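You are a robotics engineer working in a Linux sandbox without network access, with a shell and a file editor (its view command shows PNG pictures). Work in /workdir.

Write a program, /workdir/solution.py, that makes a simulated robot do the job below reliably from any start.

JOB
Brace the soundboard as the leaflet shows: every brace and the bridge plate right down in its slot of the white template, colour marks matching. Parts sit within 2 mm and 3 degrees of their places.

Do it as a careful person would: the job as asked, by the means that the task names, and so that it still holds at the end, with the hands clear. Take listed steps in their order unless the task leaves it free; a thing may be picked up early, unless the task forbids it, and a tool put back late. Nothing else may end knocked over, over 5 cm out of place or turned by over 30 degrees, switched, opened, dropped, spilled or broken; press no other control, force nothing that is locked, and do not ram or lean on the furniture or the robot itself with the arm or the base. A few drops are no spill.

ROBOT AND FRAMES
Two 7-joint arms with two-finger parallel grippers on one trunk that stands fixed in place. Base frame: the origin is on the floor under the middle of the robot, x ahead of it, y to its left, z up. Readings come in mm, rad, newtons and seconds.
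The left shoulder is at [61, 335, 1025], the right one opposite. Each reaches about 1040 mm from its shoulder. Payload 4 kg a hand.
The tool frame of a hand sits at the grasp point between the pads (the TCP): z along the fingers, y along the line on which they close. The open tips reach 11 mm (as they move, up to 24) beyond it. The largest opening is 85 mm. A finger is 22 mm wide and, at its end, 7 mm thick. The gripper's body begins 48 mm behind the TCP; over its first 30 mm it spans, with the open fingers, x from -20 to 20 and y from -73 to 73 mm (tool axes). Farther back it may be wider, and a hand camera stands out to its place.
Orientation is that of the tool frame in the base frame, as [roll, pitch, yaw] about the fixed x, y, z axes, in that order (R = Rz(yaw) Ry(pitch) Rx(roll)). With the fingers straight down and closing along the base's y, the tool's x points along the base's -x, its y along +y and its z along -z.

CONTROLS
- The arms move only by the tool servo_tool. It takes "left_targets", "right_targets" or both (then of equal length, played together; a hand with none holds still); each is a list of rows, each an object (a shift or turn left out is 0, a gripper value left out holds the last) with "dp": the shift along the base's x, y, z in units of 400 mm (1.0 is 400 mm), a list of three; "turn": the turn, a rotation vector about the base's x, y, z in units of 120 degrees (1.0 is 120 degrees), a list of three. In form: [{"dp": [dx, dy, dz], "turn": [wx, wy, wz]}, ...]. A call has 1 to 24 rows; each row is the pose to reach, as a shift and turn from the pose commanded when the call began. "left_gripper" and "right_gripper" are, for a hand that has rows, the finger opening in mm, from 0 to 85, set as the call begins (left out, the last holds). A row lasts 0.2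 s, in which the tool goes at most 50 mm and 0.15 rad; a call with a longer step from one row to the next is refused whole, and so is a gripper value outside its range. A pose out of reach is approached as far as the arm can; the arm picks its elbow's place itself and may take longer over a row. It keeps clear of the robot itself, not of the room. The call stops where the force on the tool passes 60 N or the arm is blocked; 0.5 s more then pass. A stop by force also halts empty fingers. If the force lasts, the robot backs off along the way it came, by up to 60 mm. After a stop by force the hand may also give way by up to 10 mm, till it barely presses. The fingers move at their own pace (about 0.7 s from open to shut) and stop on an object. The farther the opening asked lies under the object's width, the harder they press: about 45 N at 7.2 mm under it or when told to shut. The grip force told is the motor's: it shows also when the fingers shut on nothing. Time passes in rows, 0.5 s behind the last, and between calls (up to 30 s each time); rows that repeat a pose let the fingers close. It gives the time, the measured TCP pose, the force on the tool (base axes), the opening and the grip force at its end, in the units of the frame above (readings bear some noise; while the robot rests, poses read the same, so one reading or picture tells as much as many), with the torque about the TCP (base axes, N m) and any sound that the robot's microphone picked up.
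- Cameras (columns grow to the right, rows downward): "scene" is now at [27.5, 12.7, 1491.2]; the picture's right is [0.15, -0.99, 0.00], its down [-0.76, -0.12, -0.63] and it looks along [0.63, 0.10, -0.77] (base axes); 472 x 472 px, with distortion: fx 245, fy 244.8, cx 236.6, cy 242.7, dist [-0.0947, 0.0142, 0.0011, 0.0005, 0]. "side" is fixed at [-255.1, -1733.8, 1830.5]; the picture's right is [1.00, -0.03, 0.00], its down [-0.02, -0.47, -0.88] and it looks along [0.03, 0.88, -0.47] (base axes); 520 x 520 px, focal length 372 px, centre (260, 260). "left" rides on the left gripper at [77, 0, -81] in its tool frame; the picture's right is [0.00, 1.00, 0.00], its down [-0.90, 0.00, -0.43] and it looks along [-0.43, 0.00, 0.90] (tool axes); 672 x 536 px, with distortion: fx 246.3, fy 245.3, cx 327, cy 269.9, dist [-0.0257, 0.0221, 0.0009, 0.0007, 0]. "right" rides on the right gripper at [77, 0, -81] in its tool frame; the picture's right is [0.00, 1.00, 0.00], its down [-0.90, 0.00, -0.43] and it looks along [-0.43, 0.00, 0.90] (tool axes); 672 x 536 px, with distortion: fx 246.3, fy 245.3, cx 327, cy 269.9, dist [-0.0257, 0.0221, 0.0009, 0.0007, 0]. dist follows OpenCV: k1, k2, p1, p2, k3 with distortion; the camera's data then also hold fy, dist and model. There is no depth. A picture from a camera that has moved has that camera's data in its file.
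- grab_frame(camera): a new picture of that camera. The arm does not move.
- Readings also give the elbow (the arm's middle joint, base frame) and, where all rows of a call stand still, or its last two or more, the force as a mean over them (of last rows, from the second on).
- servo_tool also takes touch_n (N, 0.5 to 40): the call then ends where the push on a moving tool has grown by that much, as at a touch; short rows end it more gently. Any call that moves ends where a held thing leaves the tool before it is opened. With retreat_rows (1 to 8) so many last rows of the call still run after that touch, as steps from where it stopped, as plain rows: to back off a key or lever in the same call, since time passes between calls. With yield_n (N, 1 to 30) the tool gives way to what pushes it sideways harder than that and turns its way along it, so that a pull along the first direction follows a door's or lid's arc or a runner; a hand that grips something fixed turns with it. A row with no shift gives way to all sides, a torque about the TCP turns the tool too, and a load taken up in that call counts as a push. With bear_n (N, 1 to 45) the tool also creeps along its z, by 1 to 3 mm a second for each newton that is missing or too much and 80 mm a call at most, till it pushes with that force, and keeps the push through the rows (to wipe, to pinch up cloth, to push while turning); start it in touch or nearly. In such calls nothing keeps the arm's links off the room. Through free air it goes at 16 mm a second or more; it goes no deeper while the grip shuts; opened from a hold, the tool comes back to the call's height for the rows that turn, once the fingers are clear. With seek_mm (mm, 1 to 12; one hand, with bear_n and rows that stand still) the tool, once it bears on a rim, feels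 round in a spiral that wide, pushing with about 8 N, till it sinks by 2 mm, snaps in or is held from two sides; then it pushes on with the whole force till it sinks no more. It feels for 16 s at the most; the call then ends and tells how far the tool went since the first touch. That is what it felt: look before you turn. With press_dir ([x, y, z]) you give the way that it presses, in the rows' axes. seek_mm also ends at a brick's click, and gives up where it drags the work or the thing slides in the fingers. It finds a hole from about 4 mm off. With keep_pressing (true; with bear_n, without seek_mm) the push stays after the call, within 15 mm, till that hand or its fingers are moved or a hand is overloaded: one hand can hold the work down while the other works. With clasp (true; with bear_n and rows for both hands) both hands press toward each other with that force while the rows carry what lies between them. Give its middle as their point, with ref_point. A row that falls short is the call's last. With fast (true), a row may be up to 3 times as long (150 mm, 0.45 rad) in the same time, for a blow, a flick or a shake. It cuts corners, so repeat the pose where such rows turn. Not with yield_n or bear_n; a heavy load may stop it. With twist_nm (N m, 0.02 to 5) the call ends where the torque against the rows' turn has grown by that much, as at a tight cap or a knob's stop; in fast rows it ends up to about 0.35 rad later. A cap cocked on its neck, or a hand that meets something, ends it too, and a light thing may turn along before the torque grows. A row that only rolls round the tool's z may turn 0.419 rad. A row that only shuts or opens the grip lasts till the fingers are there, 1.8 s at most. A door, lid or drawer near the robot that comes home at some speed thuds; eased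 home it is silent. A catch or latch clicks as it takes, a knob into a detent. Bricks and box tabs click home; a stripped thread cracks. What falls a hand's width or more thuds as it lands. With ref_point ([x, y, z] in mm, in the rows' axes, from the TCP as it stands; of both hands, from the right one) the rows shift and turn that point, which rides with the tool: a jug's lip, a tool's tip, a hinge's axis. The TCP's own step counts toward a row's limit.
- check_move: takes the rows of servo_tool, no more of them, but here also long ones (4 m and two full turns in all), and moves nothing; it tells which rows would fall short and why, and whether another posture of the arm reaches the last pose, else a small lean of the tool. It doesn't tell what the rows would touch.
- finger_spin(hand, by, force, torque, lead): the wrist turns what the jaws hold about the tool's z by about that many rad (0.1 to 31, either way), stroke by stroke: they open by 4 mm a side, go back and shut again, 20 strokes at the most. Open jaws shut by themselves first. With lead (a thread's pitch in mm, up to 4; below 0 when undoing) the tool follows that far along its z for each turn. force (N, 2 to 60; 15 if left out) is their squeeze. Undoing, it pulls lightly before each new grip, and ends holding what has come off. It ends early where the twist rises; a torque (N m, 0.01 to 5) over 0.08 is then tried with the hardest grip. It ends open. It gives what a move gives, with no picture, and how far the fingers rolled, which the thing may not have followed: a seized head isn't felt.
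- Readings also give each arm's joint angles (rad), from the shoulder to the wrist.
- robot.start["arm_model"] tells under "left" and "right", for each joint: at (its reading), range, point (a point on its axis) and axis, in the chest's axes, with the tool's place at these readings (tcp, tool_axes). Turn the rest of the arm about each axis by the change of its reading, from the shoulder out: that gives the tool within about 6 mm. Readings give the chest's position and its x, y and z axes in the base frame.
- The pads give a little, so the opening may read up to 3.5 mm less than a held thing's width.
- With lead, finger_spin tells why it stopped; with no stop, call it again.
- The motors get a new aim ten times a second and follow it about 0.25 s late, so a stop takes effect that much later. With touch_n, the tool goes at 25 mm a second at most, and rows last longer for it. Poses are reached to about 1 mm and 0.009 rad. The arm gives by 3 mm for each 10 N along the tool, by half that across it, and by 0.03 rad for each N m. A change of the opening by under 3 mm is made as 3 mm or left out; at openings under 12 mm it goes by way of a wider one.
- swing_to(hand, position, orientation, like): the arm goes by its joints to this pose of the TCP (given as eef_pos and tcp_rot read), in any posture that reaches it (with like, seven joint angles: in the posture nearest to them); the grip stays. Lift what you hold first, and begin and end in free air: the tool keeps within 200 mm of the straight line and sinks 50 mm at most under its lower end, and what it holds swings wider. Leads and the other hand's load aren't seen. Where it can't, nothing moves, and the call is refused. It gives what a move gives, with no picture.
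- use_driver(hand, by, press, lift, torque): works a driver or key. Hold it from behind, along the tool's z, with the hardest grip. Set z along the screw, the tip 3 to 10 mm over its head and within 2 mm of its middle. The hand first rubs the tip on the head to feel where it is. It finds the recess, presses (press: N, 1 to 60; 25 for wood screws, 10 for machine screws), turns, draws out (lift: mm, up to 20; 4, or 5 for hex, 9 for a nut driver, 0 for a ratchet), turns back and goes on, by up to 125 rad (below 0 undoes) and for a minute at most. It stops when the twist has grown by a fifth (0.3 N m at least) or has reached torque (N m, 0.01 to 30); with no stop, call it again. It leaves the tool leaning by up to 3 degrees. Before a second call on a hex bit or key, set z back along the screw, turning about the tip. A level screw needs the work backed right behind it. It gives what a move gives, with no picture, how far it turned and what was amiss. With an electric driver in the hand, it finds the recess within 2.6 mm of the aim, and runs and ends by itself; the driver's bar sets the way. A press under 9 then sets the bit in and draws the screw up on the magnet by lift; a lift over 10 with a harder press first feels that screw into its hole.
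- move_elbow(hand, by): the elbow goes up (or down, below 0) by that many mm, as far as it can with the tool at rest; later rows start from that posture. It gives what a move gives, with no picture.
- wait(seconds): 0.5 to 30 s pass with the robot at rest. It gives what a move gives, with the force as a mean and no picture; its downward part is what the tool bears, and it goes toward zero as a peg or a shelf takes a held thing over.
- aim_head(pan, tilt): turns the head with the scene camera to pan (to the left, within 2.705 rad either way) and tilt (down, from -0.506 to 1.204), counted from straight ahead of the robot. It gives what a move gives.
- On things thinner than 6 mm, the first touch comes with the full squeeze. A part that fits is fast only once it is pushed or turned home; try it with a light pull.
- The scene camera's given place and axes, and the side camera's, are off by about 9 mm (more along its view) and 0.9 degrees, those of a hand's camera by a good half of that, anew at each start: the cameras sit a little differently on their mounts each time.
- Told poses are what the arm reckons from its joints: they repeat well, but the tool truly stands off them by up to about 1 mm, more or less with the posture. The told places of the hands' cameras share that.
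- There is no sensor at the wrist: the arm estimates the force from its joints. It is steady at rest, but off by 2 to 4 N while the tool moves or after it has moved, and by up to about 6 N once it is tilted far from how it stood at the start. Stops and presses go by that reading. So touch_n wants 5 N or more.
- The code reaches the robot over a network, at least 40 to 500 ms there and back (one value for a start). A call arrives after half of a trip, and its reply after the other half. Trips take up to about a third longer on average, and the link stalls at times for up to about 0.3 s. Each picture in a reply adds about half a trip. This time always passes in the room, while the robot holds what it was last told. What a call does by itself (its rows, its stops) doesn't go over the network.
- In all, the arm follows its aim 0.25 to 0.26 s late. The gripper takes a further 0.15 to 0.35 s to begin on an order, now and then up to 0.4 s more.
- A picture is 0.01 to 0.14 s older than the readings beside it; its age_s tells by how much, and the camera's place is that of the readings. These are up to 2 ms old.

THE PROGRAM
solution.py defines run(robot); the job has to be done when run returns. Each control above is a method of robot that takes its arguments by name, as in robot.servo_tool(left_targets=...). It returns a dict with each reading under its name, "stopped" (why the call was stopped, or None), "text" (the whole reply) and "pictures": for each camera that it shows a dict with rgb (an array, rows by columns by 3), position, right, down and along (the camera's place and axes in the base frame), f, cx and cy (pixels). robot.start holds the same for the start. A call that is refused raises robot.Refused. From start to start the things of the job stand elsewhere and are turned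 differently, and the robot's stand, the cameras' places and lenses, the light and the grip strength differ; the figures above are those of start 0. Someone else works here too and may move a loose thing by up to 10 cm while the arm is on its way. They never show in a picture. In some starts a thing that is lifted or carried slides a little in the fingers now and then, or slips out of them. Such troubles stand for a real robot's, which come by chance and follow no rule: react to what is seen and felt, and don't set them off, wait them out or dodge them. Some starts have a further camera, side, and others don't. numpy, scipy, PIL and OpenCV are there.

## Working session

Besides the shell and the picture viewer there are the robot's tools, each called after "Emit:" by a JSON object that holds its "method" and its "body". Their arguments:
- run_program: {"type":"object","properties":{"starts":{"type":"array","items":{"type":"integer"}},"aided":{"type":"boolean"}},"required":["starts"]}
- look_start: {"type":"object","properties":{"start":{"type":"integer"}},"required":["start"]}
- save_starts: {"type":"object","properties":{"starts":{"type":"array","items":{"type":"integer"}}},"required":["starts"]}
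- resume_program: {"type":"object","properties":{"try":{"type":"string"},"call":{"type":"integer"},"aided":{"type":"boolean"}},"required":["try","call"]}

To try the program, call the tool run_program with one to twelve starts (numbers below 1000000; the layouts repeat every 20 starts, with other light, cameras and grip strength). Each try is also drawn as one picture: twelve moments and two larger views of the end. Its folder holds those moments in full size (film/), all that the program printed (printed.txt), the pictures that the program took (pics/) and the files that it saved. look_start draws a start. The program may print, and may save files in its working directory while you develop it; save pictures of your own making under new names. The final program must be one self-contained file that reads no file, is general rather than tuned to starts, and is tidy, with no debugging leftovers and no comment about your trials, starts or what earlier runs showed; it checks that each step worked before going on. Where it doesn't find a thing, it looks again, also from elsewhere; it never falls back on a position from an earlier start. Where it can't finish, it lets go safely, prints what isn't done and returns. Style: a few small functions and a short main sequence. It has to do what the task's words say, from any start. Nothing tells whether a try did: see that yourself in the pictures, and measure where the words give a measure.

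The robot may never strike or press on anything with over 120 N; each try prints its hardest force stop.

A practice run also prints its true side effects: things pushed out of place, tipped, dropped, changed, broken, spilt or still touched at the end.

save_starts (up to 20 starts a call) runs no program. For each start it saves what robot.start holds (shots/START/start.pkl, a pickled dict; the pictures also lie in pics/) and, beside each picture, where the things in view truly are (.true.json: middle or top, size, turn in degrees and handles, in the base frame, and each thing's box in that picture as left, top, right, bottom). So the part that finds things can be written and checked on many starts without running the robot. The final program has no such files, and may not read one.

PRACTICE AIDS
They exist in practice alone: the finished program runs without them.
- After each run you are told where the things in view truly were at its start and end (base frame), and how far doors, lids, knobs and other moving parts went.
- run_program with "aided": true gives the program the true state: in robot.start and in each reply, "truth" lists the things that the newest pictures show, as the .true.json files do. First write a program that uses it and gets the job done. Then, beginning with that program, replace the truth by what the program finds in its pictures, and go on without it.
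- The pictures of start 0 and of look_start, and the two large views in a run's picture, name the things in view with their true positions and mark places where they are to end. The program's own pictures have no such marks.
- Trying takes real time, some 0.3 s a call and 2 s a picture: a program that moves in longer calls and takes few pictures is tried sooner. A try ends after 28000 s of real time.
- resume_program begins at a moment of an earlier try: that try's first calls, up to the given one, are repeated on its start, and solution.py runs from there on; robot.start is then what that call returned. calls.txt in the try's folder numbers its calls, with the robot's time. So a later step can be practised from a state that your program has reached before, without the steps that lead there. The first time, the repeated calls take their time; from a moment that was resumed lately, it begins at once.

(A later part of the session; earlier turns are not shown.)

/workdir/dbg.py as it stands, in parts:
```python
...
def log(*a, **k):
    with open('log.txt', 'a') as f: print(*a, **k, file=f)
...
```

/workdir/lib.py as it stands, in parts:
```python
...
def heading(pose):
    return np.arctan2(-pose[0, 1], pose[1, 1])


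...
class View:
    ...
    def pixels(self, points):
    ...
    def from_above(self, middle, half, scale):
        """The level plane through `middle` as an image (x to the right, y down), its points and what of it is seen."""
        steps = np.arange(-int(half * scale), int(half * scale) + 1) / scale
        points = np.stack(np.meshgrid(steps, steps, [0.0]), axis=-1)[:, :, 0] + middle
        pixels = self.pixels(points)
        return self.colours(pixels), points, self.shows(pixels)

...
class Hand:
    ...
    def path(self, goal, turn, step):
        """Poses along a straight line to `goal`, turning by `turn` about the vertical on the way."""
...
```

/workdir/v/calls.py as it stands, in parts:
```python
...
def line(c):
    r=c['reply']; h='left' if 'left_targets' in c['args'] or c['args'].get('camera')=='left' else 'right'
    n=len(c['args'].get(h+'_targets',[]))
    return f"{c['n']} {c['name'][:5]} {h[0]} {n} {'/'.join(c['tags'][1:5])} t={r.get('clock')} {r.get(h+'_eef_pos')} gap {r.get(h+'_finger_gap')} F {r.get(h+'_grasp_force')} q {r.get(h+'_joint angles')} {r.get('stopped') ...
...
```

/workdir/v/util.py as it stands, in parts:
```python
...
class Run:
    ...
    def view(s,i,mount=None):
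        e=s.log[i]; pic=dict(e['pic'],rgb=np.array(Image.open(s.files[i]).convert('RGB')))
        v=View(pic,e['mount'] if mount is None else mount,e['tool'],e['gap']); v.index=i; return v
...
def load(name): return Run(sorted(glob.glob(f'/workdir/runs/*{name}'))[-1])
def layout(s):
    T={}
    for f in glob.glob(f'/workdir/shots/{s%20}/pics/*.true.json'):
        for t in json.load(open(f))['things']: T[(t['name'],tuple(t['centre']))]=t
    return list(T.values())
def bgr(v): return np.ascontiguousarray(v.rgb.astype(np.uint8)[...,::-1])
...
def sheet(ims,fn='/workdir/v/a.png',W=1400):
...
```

```bash
cd /workdir && cat src/60_job.py dbg.py v/util.py v/calls.py v/show.py; ls; ls v; ls tries 2>/dev/null | tail -30
```

```text
# ---------------------------------------------------------------- handling a part

def grip_on(part, turn, pitch):
    """The hand's pose in the part's frame; the camera is on the part's -x side unless turned."""
    tips = at(-np.clip(40 * pitch, -8, 8), 0, part.bite + 11 * abs(np.sin(pitch)), pitch=pitch)
    return at(yaw=turn) @ tips @ at(z=FINGER_TIP) @ DOWN


def plan_grip(hand, part, pose, slot, board):
    """The most upright grip with which the arm reaches both part and slot, and the way round the part goes in."""
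    plans = []
    for turn in (0, np.pi) if part.mark is None else (0,):
        for seat in (slot, slot @ at(yaw=np.pi)) if part.mark is None and part is not PLATE else (slot,):
            for pitch in np.radians(np.arange(-30, 46, 5)):
                grip = grip_on(part, turn, pitch)
                if hand.reaches(pose @ grip) and hand.reaches(board @ seat @ grip):
                    ahead = moved(pose @ grip, CAMERA)[0] - board[0, 3]
                    outside = np.linalg.norm(moved(seat @ grip, CAMERA)[:2])
                    plans.append((400 * abs(pitch) + 3 * max(ahead - 130, 0) + 0.3 * outside, grip, seat))
    if not plans:
        raise Trouble(f"the {part.name} is out of reach")
    return min(plans, key=lambda plan: plan[0])[1:]


def offset(part, pose, goal):
    """How far the part's foot is, at the most, from standing right over the goal."""
    return np.abs(moved(inverse(goal) @ pose, part.footprint) - part.footprint)[:, :2].max()


class Job:
    def __init__(self, robot):
        self.hands = Hand(robot, "right"), Hand(robot, "left")
        self.board, self.sightings, self.placed = None, [], []

    def use(self, hand):
        for other in self.hands:
            if other is not hand:
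                other.park()

    def travel(self, hand, goal, height, gap=None, radius=100):
        """Move over the work, keeping what the hand sweeps through clear of the leaflet behind the board."""
        hand.travel(goal, self.board[2, 3] + height, gap, self.board[0, 3] + 175 - max(radius, 100))

    def get_ready(self):
        for hand in self.hands:
            self.use(hand)
            self.board = calibrate(hand, find_board(hand) if self.board is None else self.board)
            self.survey(hand, (30, 350 * hand.side + 15))

    def survey(self, hand, shift):
        """Note the loose parts that the hand sees around this place beside the board's middle."""
        views = []
        for ahead, aside in ((50, 20), (-50, -20)):
            point = self.board[:3, 3] + (shift[0] + ahead, shift[1] + aside * hand.side, -BOARD_HEIGHT)
            hand.travel(hand.vantage(point, 270, np.pi / 2 * hand.side), 900, gap=0)
            views.append(hand.look())
        self.sightings = [one for one in self.sightings if one[0] is not hand]
        self.sightings += [(hand, part, pose) for part, pose in spot(views, self.board)]

    def pick(self, hand, part, pose, grip):
        """Take the part; returns its pose in the camera's frame."""
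        opening = part.width + 12
        self.travel(hand, hand.vantage(pose[:3, 3], 130, heading(pose @ grip)), 90, opening)
        views = [hand.look()]
        pose, share = fit(part, pose, views, (5, 5, 0.3, 0.002, 0.002, 0.05), (8, 6, 4, 3, 2, 2))
        note(part=part.name, pose=pose, share=share)
        if share < part.clear:
            raise Trouble(f"the {part.name} is no longer where it was seen")
        hand.go(raised(pose @ grip, part.height + 8))
        views.append(hand.look())
        pose, share2 = fit(part, pose, views, (2, 2, 0.7, 0.002, 0.002, 0.02))
        note(part=part.name, pose=pose, share=share2)
        if share2 < part.clear:
            raise Trouble(f"the {part.name} is no longer where it was seen")
        if part is PLATE:
            hand.set_gap(0)
            if not hand.feel_down(20):
                raise Trouble(f"the {part.name} was not felt")
            sunk = (hand.tool - pose @ grip)[2, 3] + part.bite - part.height
            hand.go(raised(pose @ grip, part.height + 8))
            hand.set_gap(opening)
            pose, share2 = fit(part, raised(pose, sunk), views, (2, 2, 0.05, 0.002, 0.002, 0.02))
        hand.go(pose @ grip, step=6)
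        hand.set_gap(part.width - (2 if part is PLATE else 4))
        view = hand.look()
        gripped, share3 = fit(part, pose, [view], (0.3, 2, 0.1, 0.01, 0.002, 0.02))
        note(part=part.name, pose=gripped, share=share3)
        log(part.name, hand.name, "pick %.2f %.2f %.2f z %.1f gap %.1f" % (share, share2, share3, pose[2, 3], hand.gap), _six(inverse(pose) @ gripped)[[0, 1, 5]], _six(inverse(gripped @ grip) @ hand.tool))
        if hand.gap < part.width - (1.5 if part is PLATE else 3):
            raise Trouble(f"the {part.name} is not between the fingers")
        return inverse(view.camera) @ gripped

    def sight(self, hand, part, held, first):
        """See the board and the held part together; returns the part in the camera's frame and the hand in the part's."""
        view = hand.look()
        if hand.gap < part.width - (1.5 if part is PLATE else 3):
            raise Trouble(f"the {part.name} slipped out of the fingers")
        board = see_board(view, self.board)
        pose, share = fit(part, view.camera @ held, [view], (3, 0.03, 2, 0.001, 0.02, 0.0005), (8, 6, 4, 3, 2, 2))
        note(part=part.name, pose=pose, share=share, board=board)
        log("  held %.2f" % share, _six(inverse(view.camera @ held) @ pose), end="")
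        if board is None:
            raise Trouble("the board is not to be seen")
        self.board = board
        if close(pose, view.camera @ held, 1.7, 0.02) or not first:
            pose = view.camera @ held
        return inverse(view.camera) @ pose, inverse(pose) @ hand.tool

    def place(self, hand, part, held, grip, seat):
        top = SLOT_DEPTH + 30
        self.travel(hand, raised(self.board @ seat @ grip, SLOT_DEPTH + 20), (seat @ grip)[2, 3] + top, radius=part.length / 2)
        for hover in (6.5 if part is BLUE else 3, 0):
            held, grip = self.sight(hand, part, held, hover)
            goal = self.board @ seat
            log(" at", _six(inverse(goal) @ hand.tool @ inverse(grip)))
            if hover:
                hand.go(raised(goal @ grip, SLOT_DEPTH + hover), step=6)
        if part is PLATE:
            for attempt in range(12):
                hand.go(raised(goal @ grip, SLOT_DEPTH + 1.0) if attempt == 0 else hand.aim, step=2)
                hand.rest()
                now = hand.tool @ inverse(grip)
                log("   plate", _six(inverse(goal) @ now))
                if offset(part, now, goal) < 0.35:
                    break
                error = inverse(goal) @ now
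                hand.aim, aim = hand.aim, goal @ at(-0.6 * error[0, 3], -0.6 * error[1, 3], 0, -0.6 * heading(error)) @ inverse(goal) @ hand.aim
                hand.play([goal @ at(1, 1, 2, 0.02) @ inverse(goal) @ aim] * 2 + [aim])
        else:
            hand.play(hand.path(raised(goal @ grip, -3), wrapped(heading(goal @ grip) - heading(hand.aim)), 1.5), touch_n=12)
            for attempt in range(4):
                hand.rest()
                now = inverse(goal) @ hand.tool @ inverse(grip)
                log("   down", _six(now), hand.force)
                if now[2, 3] < 1.5:
                    break
                along, across = 1.8 + 0.8 * attempt, 1.2 + 0.3 * attempt
                hand.play([goal @ at(along * np.sin(0.66 * row), across * np.sin(1.65 * row), now[2, 3] - 5,
                                     across / (part.length / 2) * np.sin(0.99 * row)) @ grip for row in range(20)])
        hand.set_gap(part.width + 7)
        hand.go(raised(goal @ grip, part.height + 12), step=10)

    def check(self, hand, part, grip, seat):
        view = hand.look()
        self.board = see_board(view, self.board)
        pose, share = fit(part, self.board @ seat, [view], (2, 2, 0.1, 0.01, 0.001, 0.02))
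        note(part=part.name, pose=pose, share=share, board=self.board)
        top = raised(self.board @ seat @ grip, part.height - part.bite)
        hand.play([raised(top, 12)] * 4 + [raised(top, 9), raised(top, 6)], 0)
        hand.feel_down(14)
        hand.rest()
        log("  released %.2f" % share, _six(inverse(self.board @ seat) @ pose), "felt %.2f" % (hand.tool - top)[2, 3], _six(self.board))
        hand.go(raised(top, 15), step=10)

    def fit_part(self, part):
        sighting = next(one for one in sorted(self.sightings, key=lambda one: -one[0].side * (part is SHORT)) if one[1] is part)
        self.sightings = [one for one in self.sightings if one is not sighting]
        hand, _, pose = sighting
        other = self.hands[hand is self.hands[0]]
        free = [index for index, (kind, _) in enumerate(JOB) if kind is part and index not in self.placed]
        upright = {index: self.board @ JOB[index][1] @ grip_on(part, 0, 0) for index in free}
        index = max(free, key=lambda index: (hand.stretch(upright[index])[0] < REACH, other.stretch(upright[index])[0]))
        grip, seat = plan_grip(hand, part, pose, JOB[index][1], self.board)
        self.use(hand)
        held = self.pick(hand, part, pose, grip)
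        self.place(hand, part, held, grip, seat)
        self.check(hand, part, grip, seat)
        self.placed.append(index)


def run(robot):
    job = Job(robot)
    job.get_ready()
    log([(h.name[0], p.name[:7]) for h, p, _ in job.sightings])
    for part, _ in JOB:
        try:
            job.fit_part(part)
        except (Trouble, StopIteration) as trouble:
            print("TROUBLE", part.name, trouble)
            if "did not get" in str(trouble):
                for hand in job.hands:
                    hand.look()
                return
    for hand in job.hands:
        hand.park()


# ---- practice wrapper
import pickle as _pickle, sys as _sys, traceback as _tb
np.set_printoptions(precision=2, suppress=True, linewidth=200)
_LOG = []
def _six(p): return np.r_[p[:3, 3], 1000 * Rotation.from_matrix(p[:3, :3]).as_rotvec()]
_look = Hand.look
def _look2(self):
    self.read(self.robot.wait(seconds=0.5))
    pic = self.robot.grab_frame(camera=self.name)
    truth = pic.get("truth"); pic = pic["pictures"][self.name]
    f = _sys._getframe(1); tags = []
    while f and len(tags) < 4:
        if not f.f_code.co_name.startswith("_"): tags.append(f.f_code.co_name)
        f = f.f_back
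    _LOG.append(dict(hand=self.name, pic={k: v for k, v in pic.items() if k != "rgb"}, mount=self.mount, tool=self.tool,
                     gap=self.gap, tags=tags, truth=truth, notes={}, call=len(_CALLS)))
    v = View(pic, self.mount, self.tool, self.gap); v.index = len(_LOG) - 1
    return v
Hand.look = _look2
def note(**k): _LOG[-1]["notes"].update(k)
def log(*a, **k):
    with open('log.txt', 'a') as f: print(*a, **k, file=f)
_run = run
class _Proxy:
    def __init__(self, robot): self._robot, self.start, self.Refused, self.n = robot, robot.start, robot.Refused, 0
    def __getattr__(self, name):
        def call(**k):
            r = getattr(self._robot, name)(**k); self.n += 1
            f = _sys._getframe(1); tags = []
            while f and len(tags) < 6:
                if not f.f_code.co_name.startswith("_"): tags.append(f.f_code.co_name)
                f = f.f_back
            _CALLS.append(dict(n=self.n, name=name, args=k, tags=tags, reply={a: b for a, b in r.items() if a != "pictures"}))
            return r
        return call
_CALLS = []
def run(robot):
    try: _run(_Proxy(robot))
    except Exception: _tb.print_exc(file=_sys.stdout)
    finally: _pickle.dump(_LOG, open("views.pkl", "wb")); _pickle.dump(_CALLS, open("calls.pkl", "wb"))
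import sys,pickle,glob,json,os
sys.path.insert(0,'/workdir')
from lib import *
from PIL import Image
np.set_printoptions(precision=2,suppress=True,linewidth=200)
def six(p): return np.r_[p[:3,3],1000*Rotation.from_matrix(p[:3,:3]).as_rotvec()]
def rundir(n): return glob.glob(f'/workdir/runs/{n:03d}_*') if isinstance(n,int) else glob.glob(f'/workdir/runs/*{n}')[-1:]
class Run:
    def __init__(s,d):
        s.d=d; s.log=pickle.load(open(d+'/views.pkl','rb'))
        s.files=sorted([f for f in glob.glob(d+'/pics/*.png') if not os.path.basename(f).startswith('000')],key=lambda f:int(os.path.basename(f).split('_')[0]))
        if len(s.files)!=len(s.log): print('mismatch',len(s.files),len(s.log))
        s.start=int(d.split('start')[-1].split('_')[0])
    def view(s,i,mount=None):
        e=s.log[i]; pic=dict(e['pic'],rgb=np.array(Image.open(s.files[i]).convert('RGB')))
        v=View(pic,e['mount'] if mount is None else mount,e['tool'],e['gap']); v.index=i; return v
    def list(s):
        for i,e in enumerate(s.log): print(i,os.path.basename(s.files[i]),e['tags'],e['tool'][:3,3],round(np.degrees(heading(e['tool']))),e['gap'],list(e['notes']))
def load(name): return Run(sorted(glob.glob(f'/workdir/runs/*{name}'))[-1])
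def layout(s):
    T={}
    for f in glob.glob(f'/workdir/shots/{s%20}/pics/*.true.json'):
        for t in json.load(open(f))['things']: T[(t['name'],tuple(t['centre']))]=t
    return list(T.values())
def bgr(v): return np.ascontiguousarray(v.rgb.astype(np.uint8)[...,::-1])
def draw(v,th,pose,s=3,crop=True,im=None):
    E=v.find_edges(th,pose,2); P,w=E.points,E.trust; q=v.pixels(moved(pose,P))
    if im is None: im=cv2.resize(bgr(v),None,fx=s,fy=s,interpolation=cv2.INTER_CUBIC)
    for a,ww in zip(q,w): cv2.circle(im,tuple(np.int32((a+.5)*s)),1,(0,255,0) if ww>.2 else (0,0,255),-1)
    if not crop or not len(q): return im
    lo=np.int32(np.maximum(q.min(0)-14,0)*s); hi=np.int32((q.max(0)+14)*s); return im[lo[1]:hi[1],lo[0]:hi[0]]
def sheet(ims,fn='/workdir/v/a.png',W=1400):
    rows=[];x=0;cur=[]
    for i in ims:
        i=i[:,:W]
        if i.ndim==2: i=np.dstack([i]*3)
        if x+i.shape[1]>W: rows.append(cur);cur=[];x=0
        cur.append(i);x+=i.shape[1]
    rows.append(cur); out=[]
    for r in rows:
        R=np.zeros((max(i.shape[0] for i in r),W,3),np.uint8);x=0
        for i in r: R[:i.shape[0],x:x+i.shape[1]]=np.clip(i,0,255);x+=i.shape[1]
        out.append(R)
    cv2.imwrite(fn,np.vstack(out))
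NAMES={'red-m':RED,'blue-m':BLUE,'thick':THICK,'long t':LONG_BAR,'short t':SHORT_BAR,'short b':SHORT,'rosew':PLATE}
def part_of(t):
    for k,p in NAMES.items():
        if t['name'].startswith(k): return p
from util import *
def calls(name): return pickle.load(open(sorted(glob.glob(f'/workdir/runs/*{name}'))[-1]+'/calls.pkl','rb'))
def line(c):
    r=c['reply']; h='left' if 'left_targets' in c['args'] or c['args'].get('camera')=='left' else 'right'
    n=len(c['args'].get(h+'_targets',[]))
    return f"{c['n']} {c['name'][:5]} {h[0]} {n} {'/'.join(c['tags'][1:5])} t={r.get('clock')} {r.get(h+'_eef_pos')} gap {r.get(h+'_finger_gap')} F {r.get(h+'_grasp_force')} q {r.get(h+'_joint angles')} {r.get('stopped')}"
if __name__=='__main__':
    C=calls(sys.argv[1])
    for c in C[int(sys.argv[2]):int(sys.argv[3]) if len(sys.argv)>3 else None]: print(line(c))
from util import *
PARTS={p.name:p for p,_ in JOB}
def overlay(r,i,s=1,crop=False):
    e=r.log[i]; n=e['notes']; v=r.view(i); im=cv2.resize(bgr(v),None,fx=s,fy=s,interpolation=cv2.INTER_CUBIC)
    if n.get('board') is not None and not crop: im=draw(v,TEMPLATE,n['board'],s,False,im)
    if 'pose' in n: im=draw(v,PARTS[n['part']],n['pose'],s,crop,im)
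    im=np.ascontiguousarray(im); cv2.putText(im,str(i%len(r.log)),(3,14),0,.5,(255,255,255),1); return im
if __name__=='__main__':
    r=load(sys.argv[1]); a=sys.argv[2:]
    if not a: r.list()
    else:
        crop=a[0]=='c'; sheet([overlay(r,int(i),2 if crop else 1,crop) for i in a[crop:]])
base_explore.py
dbg.py
exp1.py
lib.py
mk.sh
pics
runs
shots
solution.py
src
start0
v
x_settle.py
x_survey.py
a.png
b.png
calls.py
cam.py
carry.py
carry2.py
leaf_003.png
leaf_010.png
leaf_013.png
lg.py
m1.pkl
m2.pkl
m3.pkl
m4.pkl
model1.py
model2.py
model3.py
model4.py
model5.py
mosaic.npy
mountR.pkl
outline.txt
reach.py
scenes_a.png
scenes_b.png
show.py
t1.py
t10.py
t11.py
t12.py
t13.py
t14.py
t15.py
t16.py
t17.py
t18.py
t2.py
t3.py
t4.py
t5.py
t6.py
t7.py
t8.py
t9.py
truths.py
util.py
```

View /workdir/start0/pics/000_scene.png

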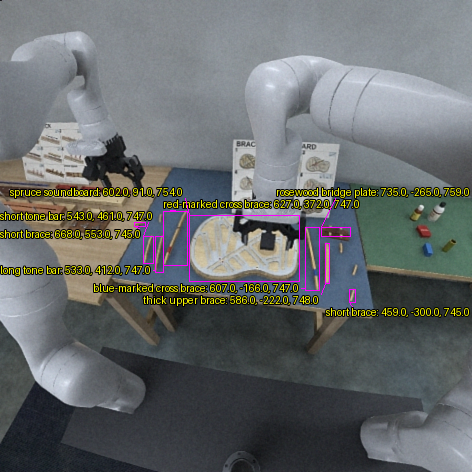

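```bash
cd /workdir && ls runs | tail -50 | tr '\n' ' '; ls runs/015_start40 | head; python - <<'E'
import sys; sys.path.insert(0,'v')
from util import *
for s in (0,10,12):
    print(s)
    for t in layout(s): print('  ',t['name'][:40],t['centre'],t.get('size'),t.get('turn', t.get('yaw')))
E
```

```text
006_start33 007_start20 007_start21 007_start24 007_start25 007_start26 007_start30 007_start32 007_start35 007_start37 007_start38 008_start27 009_start27 010_start27 011_start27 012_start27 013_start27 014_start40 014_start41 014_start42 014_start43 014_start44 014_start46 014_start50 014_start51 014_start52 014_start55 015_start40 015_start41 015_start42 015_start43 015_start50 015_start52 016_start41 016_start42 016_start47 016_start55 016_start61 016_start62 016_start67 016_start75 017_start42 017_start47 017_start55 017_start62 017_start75 018_start42 018_start55 018_start62 018_start75 calls.pkl
calls.txt
film
film.png
log.txt
pics
printed.txt
solution.py
views.pkl
0
   red-marked cross brace [627.0, 372.0, 747.0] [290.0, 8.0, 15.0] 0.0
   blue-marked cross brace [607.0, -166.0, 747.0] [290.0, 8.0, 15.0] 7.0
   thick upper brace [586.0, -222.0, 748.0] [180.0, 12.0, 16.0] -4.0
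   long tone bar [533.0, 412.0, 747.0] [168.0, 7.0, 13.0] 11.0
   short tone bar [543.0, 461.0, 747.0] [132.0, 7.0, 13.0] 10.0
   short brace [816.0, 364.0, 745.0] [48.0, 6.0, 11.0] 34.0
   short brace [711.0, 473.0, 745.0] [48.0, 6.0, 11.0] 16.0
   short brace [668.0, 553.0, 745.0] [48.0, 6.0, 11.0] 118.0
   short brace [459.0, -300.0, 745.0] [48.0, 6.0, 11.0] -19.0
   short brace [661.0, -282.0, 745.0] [48.0, 6.0, 11.0] 177.0
   short brace [565.0, -323.0, 745.0] [48.0, 6.0, 11.0] -21.0
   rosewood bridge plate [735.0, -265.0, 759.0] [28.0, 116.0, 3.0] -5.0
   spruce soundboard [602.0, 91.0, 754.0] [412.0, 315.0, 27.0] -90.0
10
   red-marked cross brace [707.0, 355.0, 747.0] [290.0, 8.0, 15.0] -2.0
   blue-marked cross brace [595.0, -142.0, 747.0] [290.0, 8.0, 15.0] -1.0
   thick upper brace [539.0, -223.0, 748.0] [180.0, 12.0, 16.0] -1.0
   long tone bar [539.0, 539.0, 747.0] [168.0, 7.0, 13.0] -59.0
   short tone bar [526.0, 423.0, 747.0] [132.0, 7.0, 13.0] -10.0
   short brace [638.0, 455.0, 745.0] [48.0, 6.0, 11.0] -2.0
   short brace [690.0, 472.0, 745.0] [48.0, 6.0, 11.0] 90.0
   short brace [726.0, 397.0, 745.0] [48.0, 6.0, 11.0] 29.0
   short brace [482.0, -268.0, 745.0] [48.0, 6.0, 11.0] -3.0
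   short brace [443.0, -310.0, 745.0] [48.0, 6.0, 11.0] 159.0
   short brace [481.0, -180.0, 745.0] [48.0, 6.0, 11.0] -21.0
   rosewood bridge plate [840.0, -249.0, 759.0] [28.0, 116.0, 3.0] -29.0
   spruce soundboard [602.0, 91.0, 754.0] [412.0, 315.0, 27.0] -90.0
12
   red-marked cross brace [588.0, 332.0, 747.0] [290.0, 8.0, 15.0] 1.0
   blue-marked cross brace [575.0, -178.0, 747.0] [290.0, 8.0, 15.0] 3.0
   thick upper brace [558.0, -219.0, 748.0] [180.0, 12.0, 16.0] 0.0
   long tone bar [606.0, 383.0, 747.0] [168.0, 7.0, 13.0] 3.0
   short tone bar [511.0, 468.0, 747.0] [132.0, 7.0, 13.0] 160.0
   short brace [783.0, 404.0, 745.0] [48.0, 6.0, 11.0] 113.0
   short brace [838.0, 464.0, 745.0] [48.0, 6.0, 11.0] -125.0
   short brace [656.0, 465.0, 745.0] [48.0, 6.0, 11.0] 84.0
   short brace [510.0, -311.0, 745.0] [48.0, 6.0, 11.0] -29.0
   short brace [431.0, -290.0, 745.0] [48.0, 6.0, 11.0] -22.0
   short brace [654.0, -316.0, 745.0] [48.0, 6.0, 11.0] 25.0
   rosewood bridge plate [822.0, -279.0, 759.0] [28.0, 116.0, 3.0] -29.0
   spruce soundboard [602.0, 91.0, 754.0] [412.0, 315.0, 27.0] -90.0
   wing nut [607.0, 722.0, 759.0] [39.0, 17.0, 21.0] -48.0
   wing nut [652.0, 722.0, 759.0] [39.0, 17.0, 21.0] -48.0
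```

```bash
cd /workdir && cat > v/t19.py <<'E'
from util import *
ims=[]
for name in ('015_start40','015_start41','015_start50','014_start46'):
    r=load(name)
    idx=[i for i,e in enumerate(r.log) if 'survey' in e['tags']]
    fb=[i for i,e in enumerate(r.log) if 'find_board' in e['tags']]
    b=[e['notes']['board'] for e in r.log if e['notes'].get('board') is not None][0]
    acc=0;n=0
    for i in idx+fb:
        v=r.view(i, r.log[idx[0]]['mount'] if i in fb else None); im,p,s=v.from_above(np.r_[b[0,3],b[1,3],740],560,0.6)
        w=s/ (1e-3+(np.linalg.norm(p-v.camera[:3,3],axis=-1)/300)**8)
        acc=acc+im*w[...,None]; n=n+w
    im=np.ascontiguousarray((acc/np.maximum(n,1e-9)[...,None])[...,::-1].transpose(1,0,2)[::-1,::-1][130:-130]).clip(0,255).astype(np.uint8)
    for dx in (-250,-200,200): cv2.line(im,(300,int(206-dx*.6)),(380,int(206-dx*.6)),(0,0,255))
    ims.append(im); print(name,b[:3,3],np.degrees(heading(b)))
sheet(ims)
B=[[t for t in layout(s) if t['name'].startswith('spruce')][0] for s in range(20)]
print([ (t['centre'][:2],t.get('turn')) for t in B])
E
cd v && python t19.py
```

```text
015_start40 [601.79  82.25 767.17] -89.96143859977565
015_start41 [451.61  82.1  767.15] -89.94666831582275Traceback (most recent call last):
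  File "/workdir/v/t19.py", line 7, in <module>
    b=[e['notes']['board'] for e in r.log if e['notes'].get('board') is not None][0]
      ~~~~~~~~~~~~~~~~~~~~~~~~~~~~~~~~~~~~~~~~~~~~~~~~~~~~~~~~~~~~~~~~~~~~~~~~~~~^^^
IndexError: list index out of range
```

View /workdir/v/a.png

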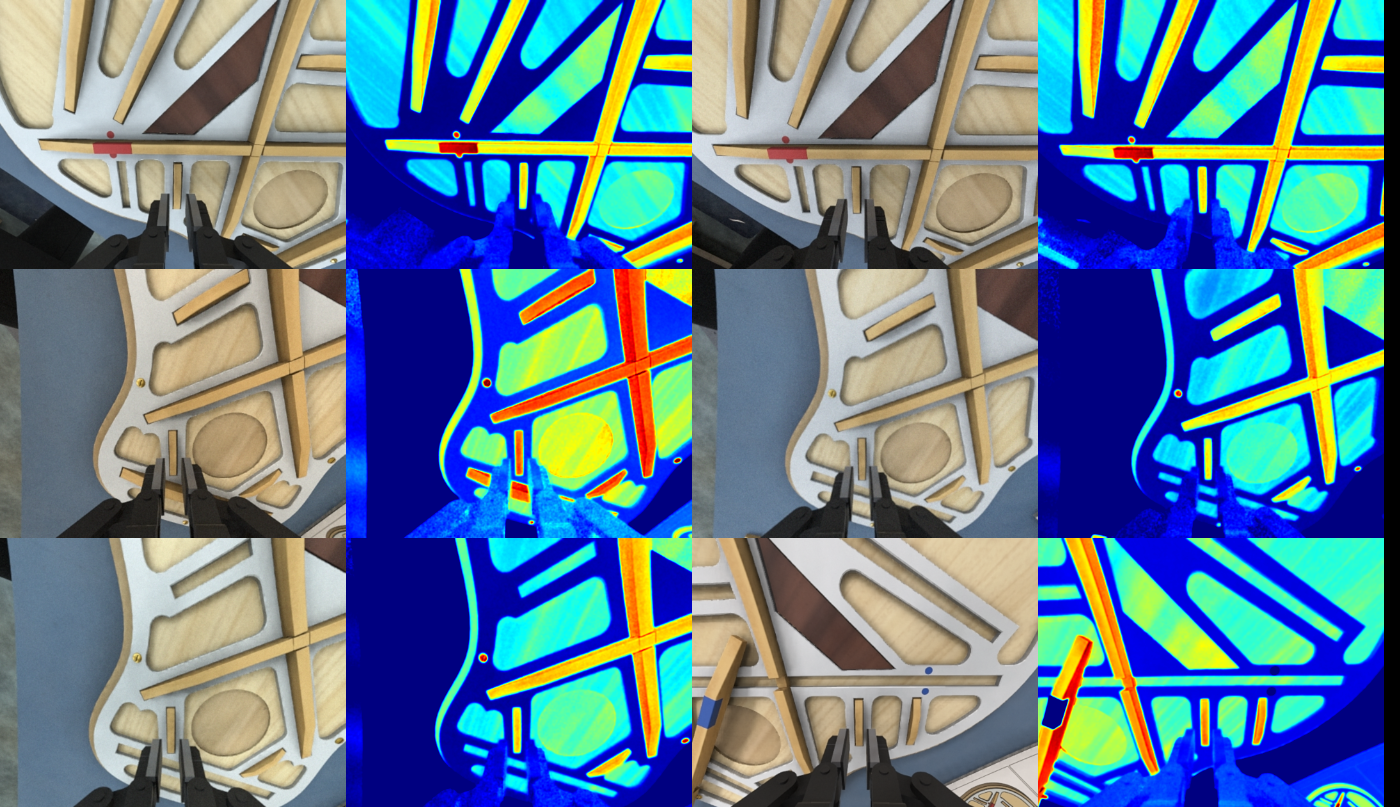

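```bash
cd /workdir/v && sed -i "s/'015_start50','014_start46'/'015_start43','014_start46'/" t19.py && python t19.py
```

```text
015_start40 [601.79  82.25 767.17] -89.96143859977565
015_start41 [451.61  82.1  767.15] -89.94666831582275
015_start43 [452.03  82.34 767.34] -90.02561953536669
014_start46 [602.24  32.78 767.57] -89.9675214077225
[([602.0, 91.0], None), ([452.0, 91.0], None), ([502.0, -59.0], None), ([452.0, 91.0], None), ([602.0, 41.0], None), ([452.0, 91.0], None), ([602.0, 41.0], None), ([552.0, -9.0], None), ([552.0, -9.0], None), ([502.0, 41.0], None), ([602.0, 91.0], None), ([552.0, 91.0], None), ([602.0, 91.0], None), ([402.0, 141.0], None), ([552.0, 91.0], None), ([502.0, -9.0], None), ([502.0, 41.0], None), ([502.0, -9.0], None), ([552.0, -9.0], None), ([502.0, -9.0], None)]
```

View /workdir/v/a.png

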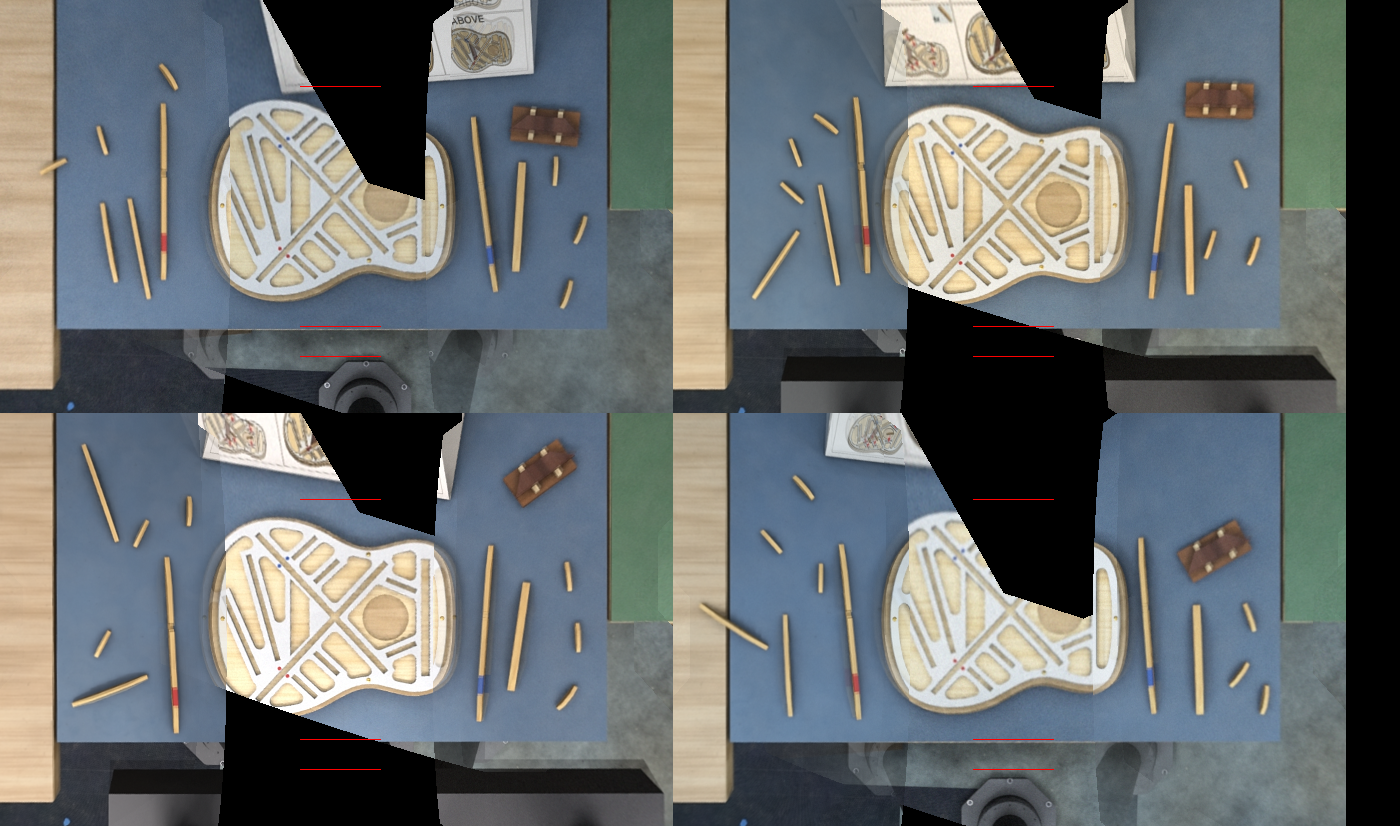

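```bash
cd /workdir && cat exp1.py | head -60; mkdir -p old && cp -r src old/src1; cat > v/t20.py <<'E'
from util import *
r=load('015_start40'); ims=[]
for i,e in enumerate(r.log):
    if e['notes'].get('part')=='bridge plate' and 'pick' in e['tags']:
        v=r.view(i); p=e['notes']['pose']; q=v.pixels(p[:3,3]); im=bgr(v); x,y=np.int32(q); ims.append(im[max(y-190,0):y+130,max(x-200,0):x+200])
sheet(ims)
E
cd v && python t20.py
```

```text
def run(robot):
    hands = Hand(robot, "left"), Hand(robot, "right")
    for hand, keys in zip(hands[::-1], (("blue-m", "thick", "rosew"), ("short t", "long t", "red-m"))):
        other = hands[hand is hands[0]]
        other.travel(at(420, 560 * other.side, 1000, np.pi / 2 * other.side) @ DOWN, 1000)
        above = hand.vantage(np.array([520, 330 * hand.side, 740.]), 270, np.pi / 2 * hand.side)
        for test in range(12):
            hand.travel(above, 900, gap=40)
            truth = robot.grab_frame(camera=hand.name)["truth"]
            ts = [t for t in truth if t["name"].startswith(keys[test % 3]) and t["tilt"] < 3]
            if not ts: continue
            t = ts[0]; plate = t["name"].startswith("rosew")
            width = 28 if plate else min(t["size"][:2])
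            yaw = wrapped(2 * np.radians(t["yaw"] + 90 * plate)) / 2 + np.pi
            goal = at(*t["centre"][:2], max(t["foot_top_z"][0] + (-6 if plate else 1), 740.5) + FINGER_TIP, yaw) @ DOWN
            if not hand.reaches(goal): continue
            hand.travel(raised(goal, 25), 860, width + 12)
            hand.go(goal, step=6)
            hand.set_gap(width - 4)
            high = raised(goal, 805 - goal[2, 3])
            try:
                hand.go(high)
                for leg in range(5):
                    hand.go(at(x=-60, y=30 * (leg % 2) * hand.side) @ high @ at(yaw=0.3), step=12)
                    hand.go(high, step=12)
                hand.feel_down(60)
                hand.set_gap(width + 12)
            except Trouble:
                hand.rest(); hand.look()
            hand.go(raised(hand.aim, 40))
```

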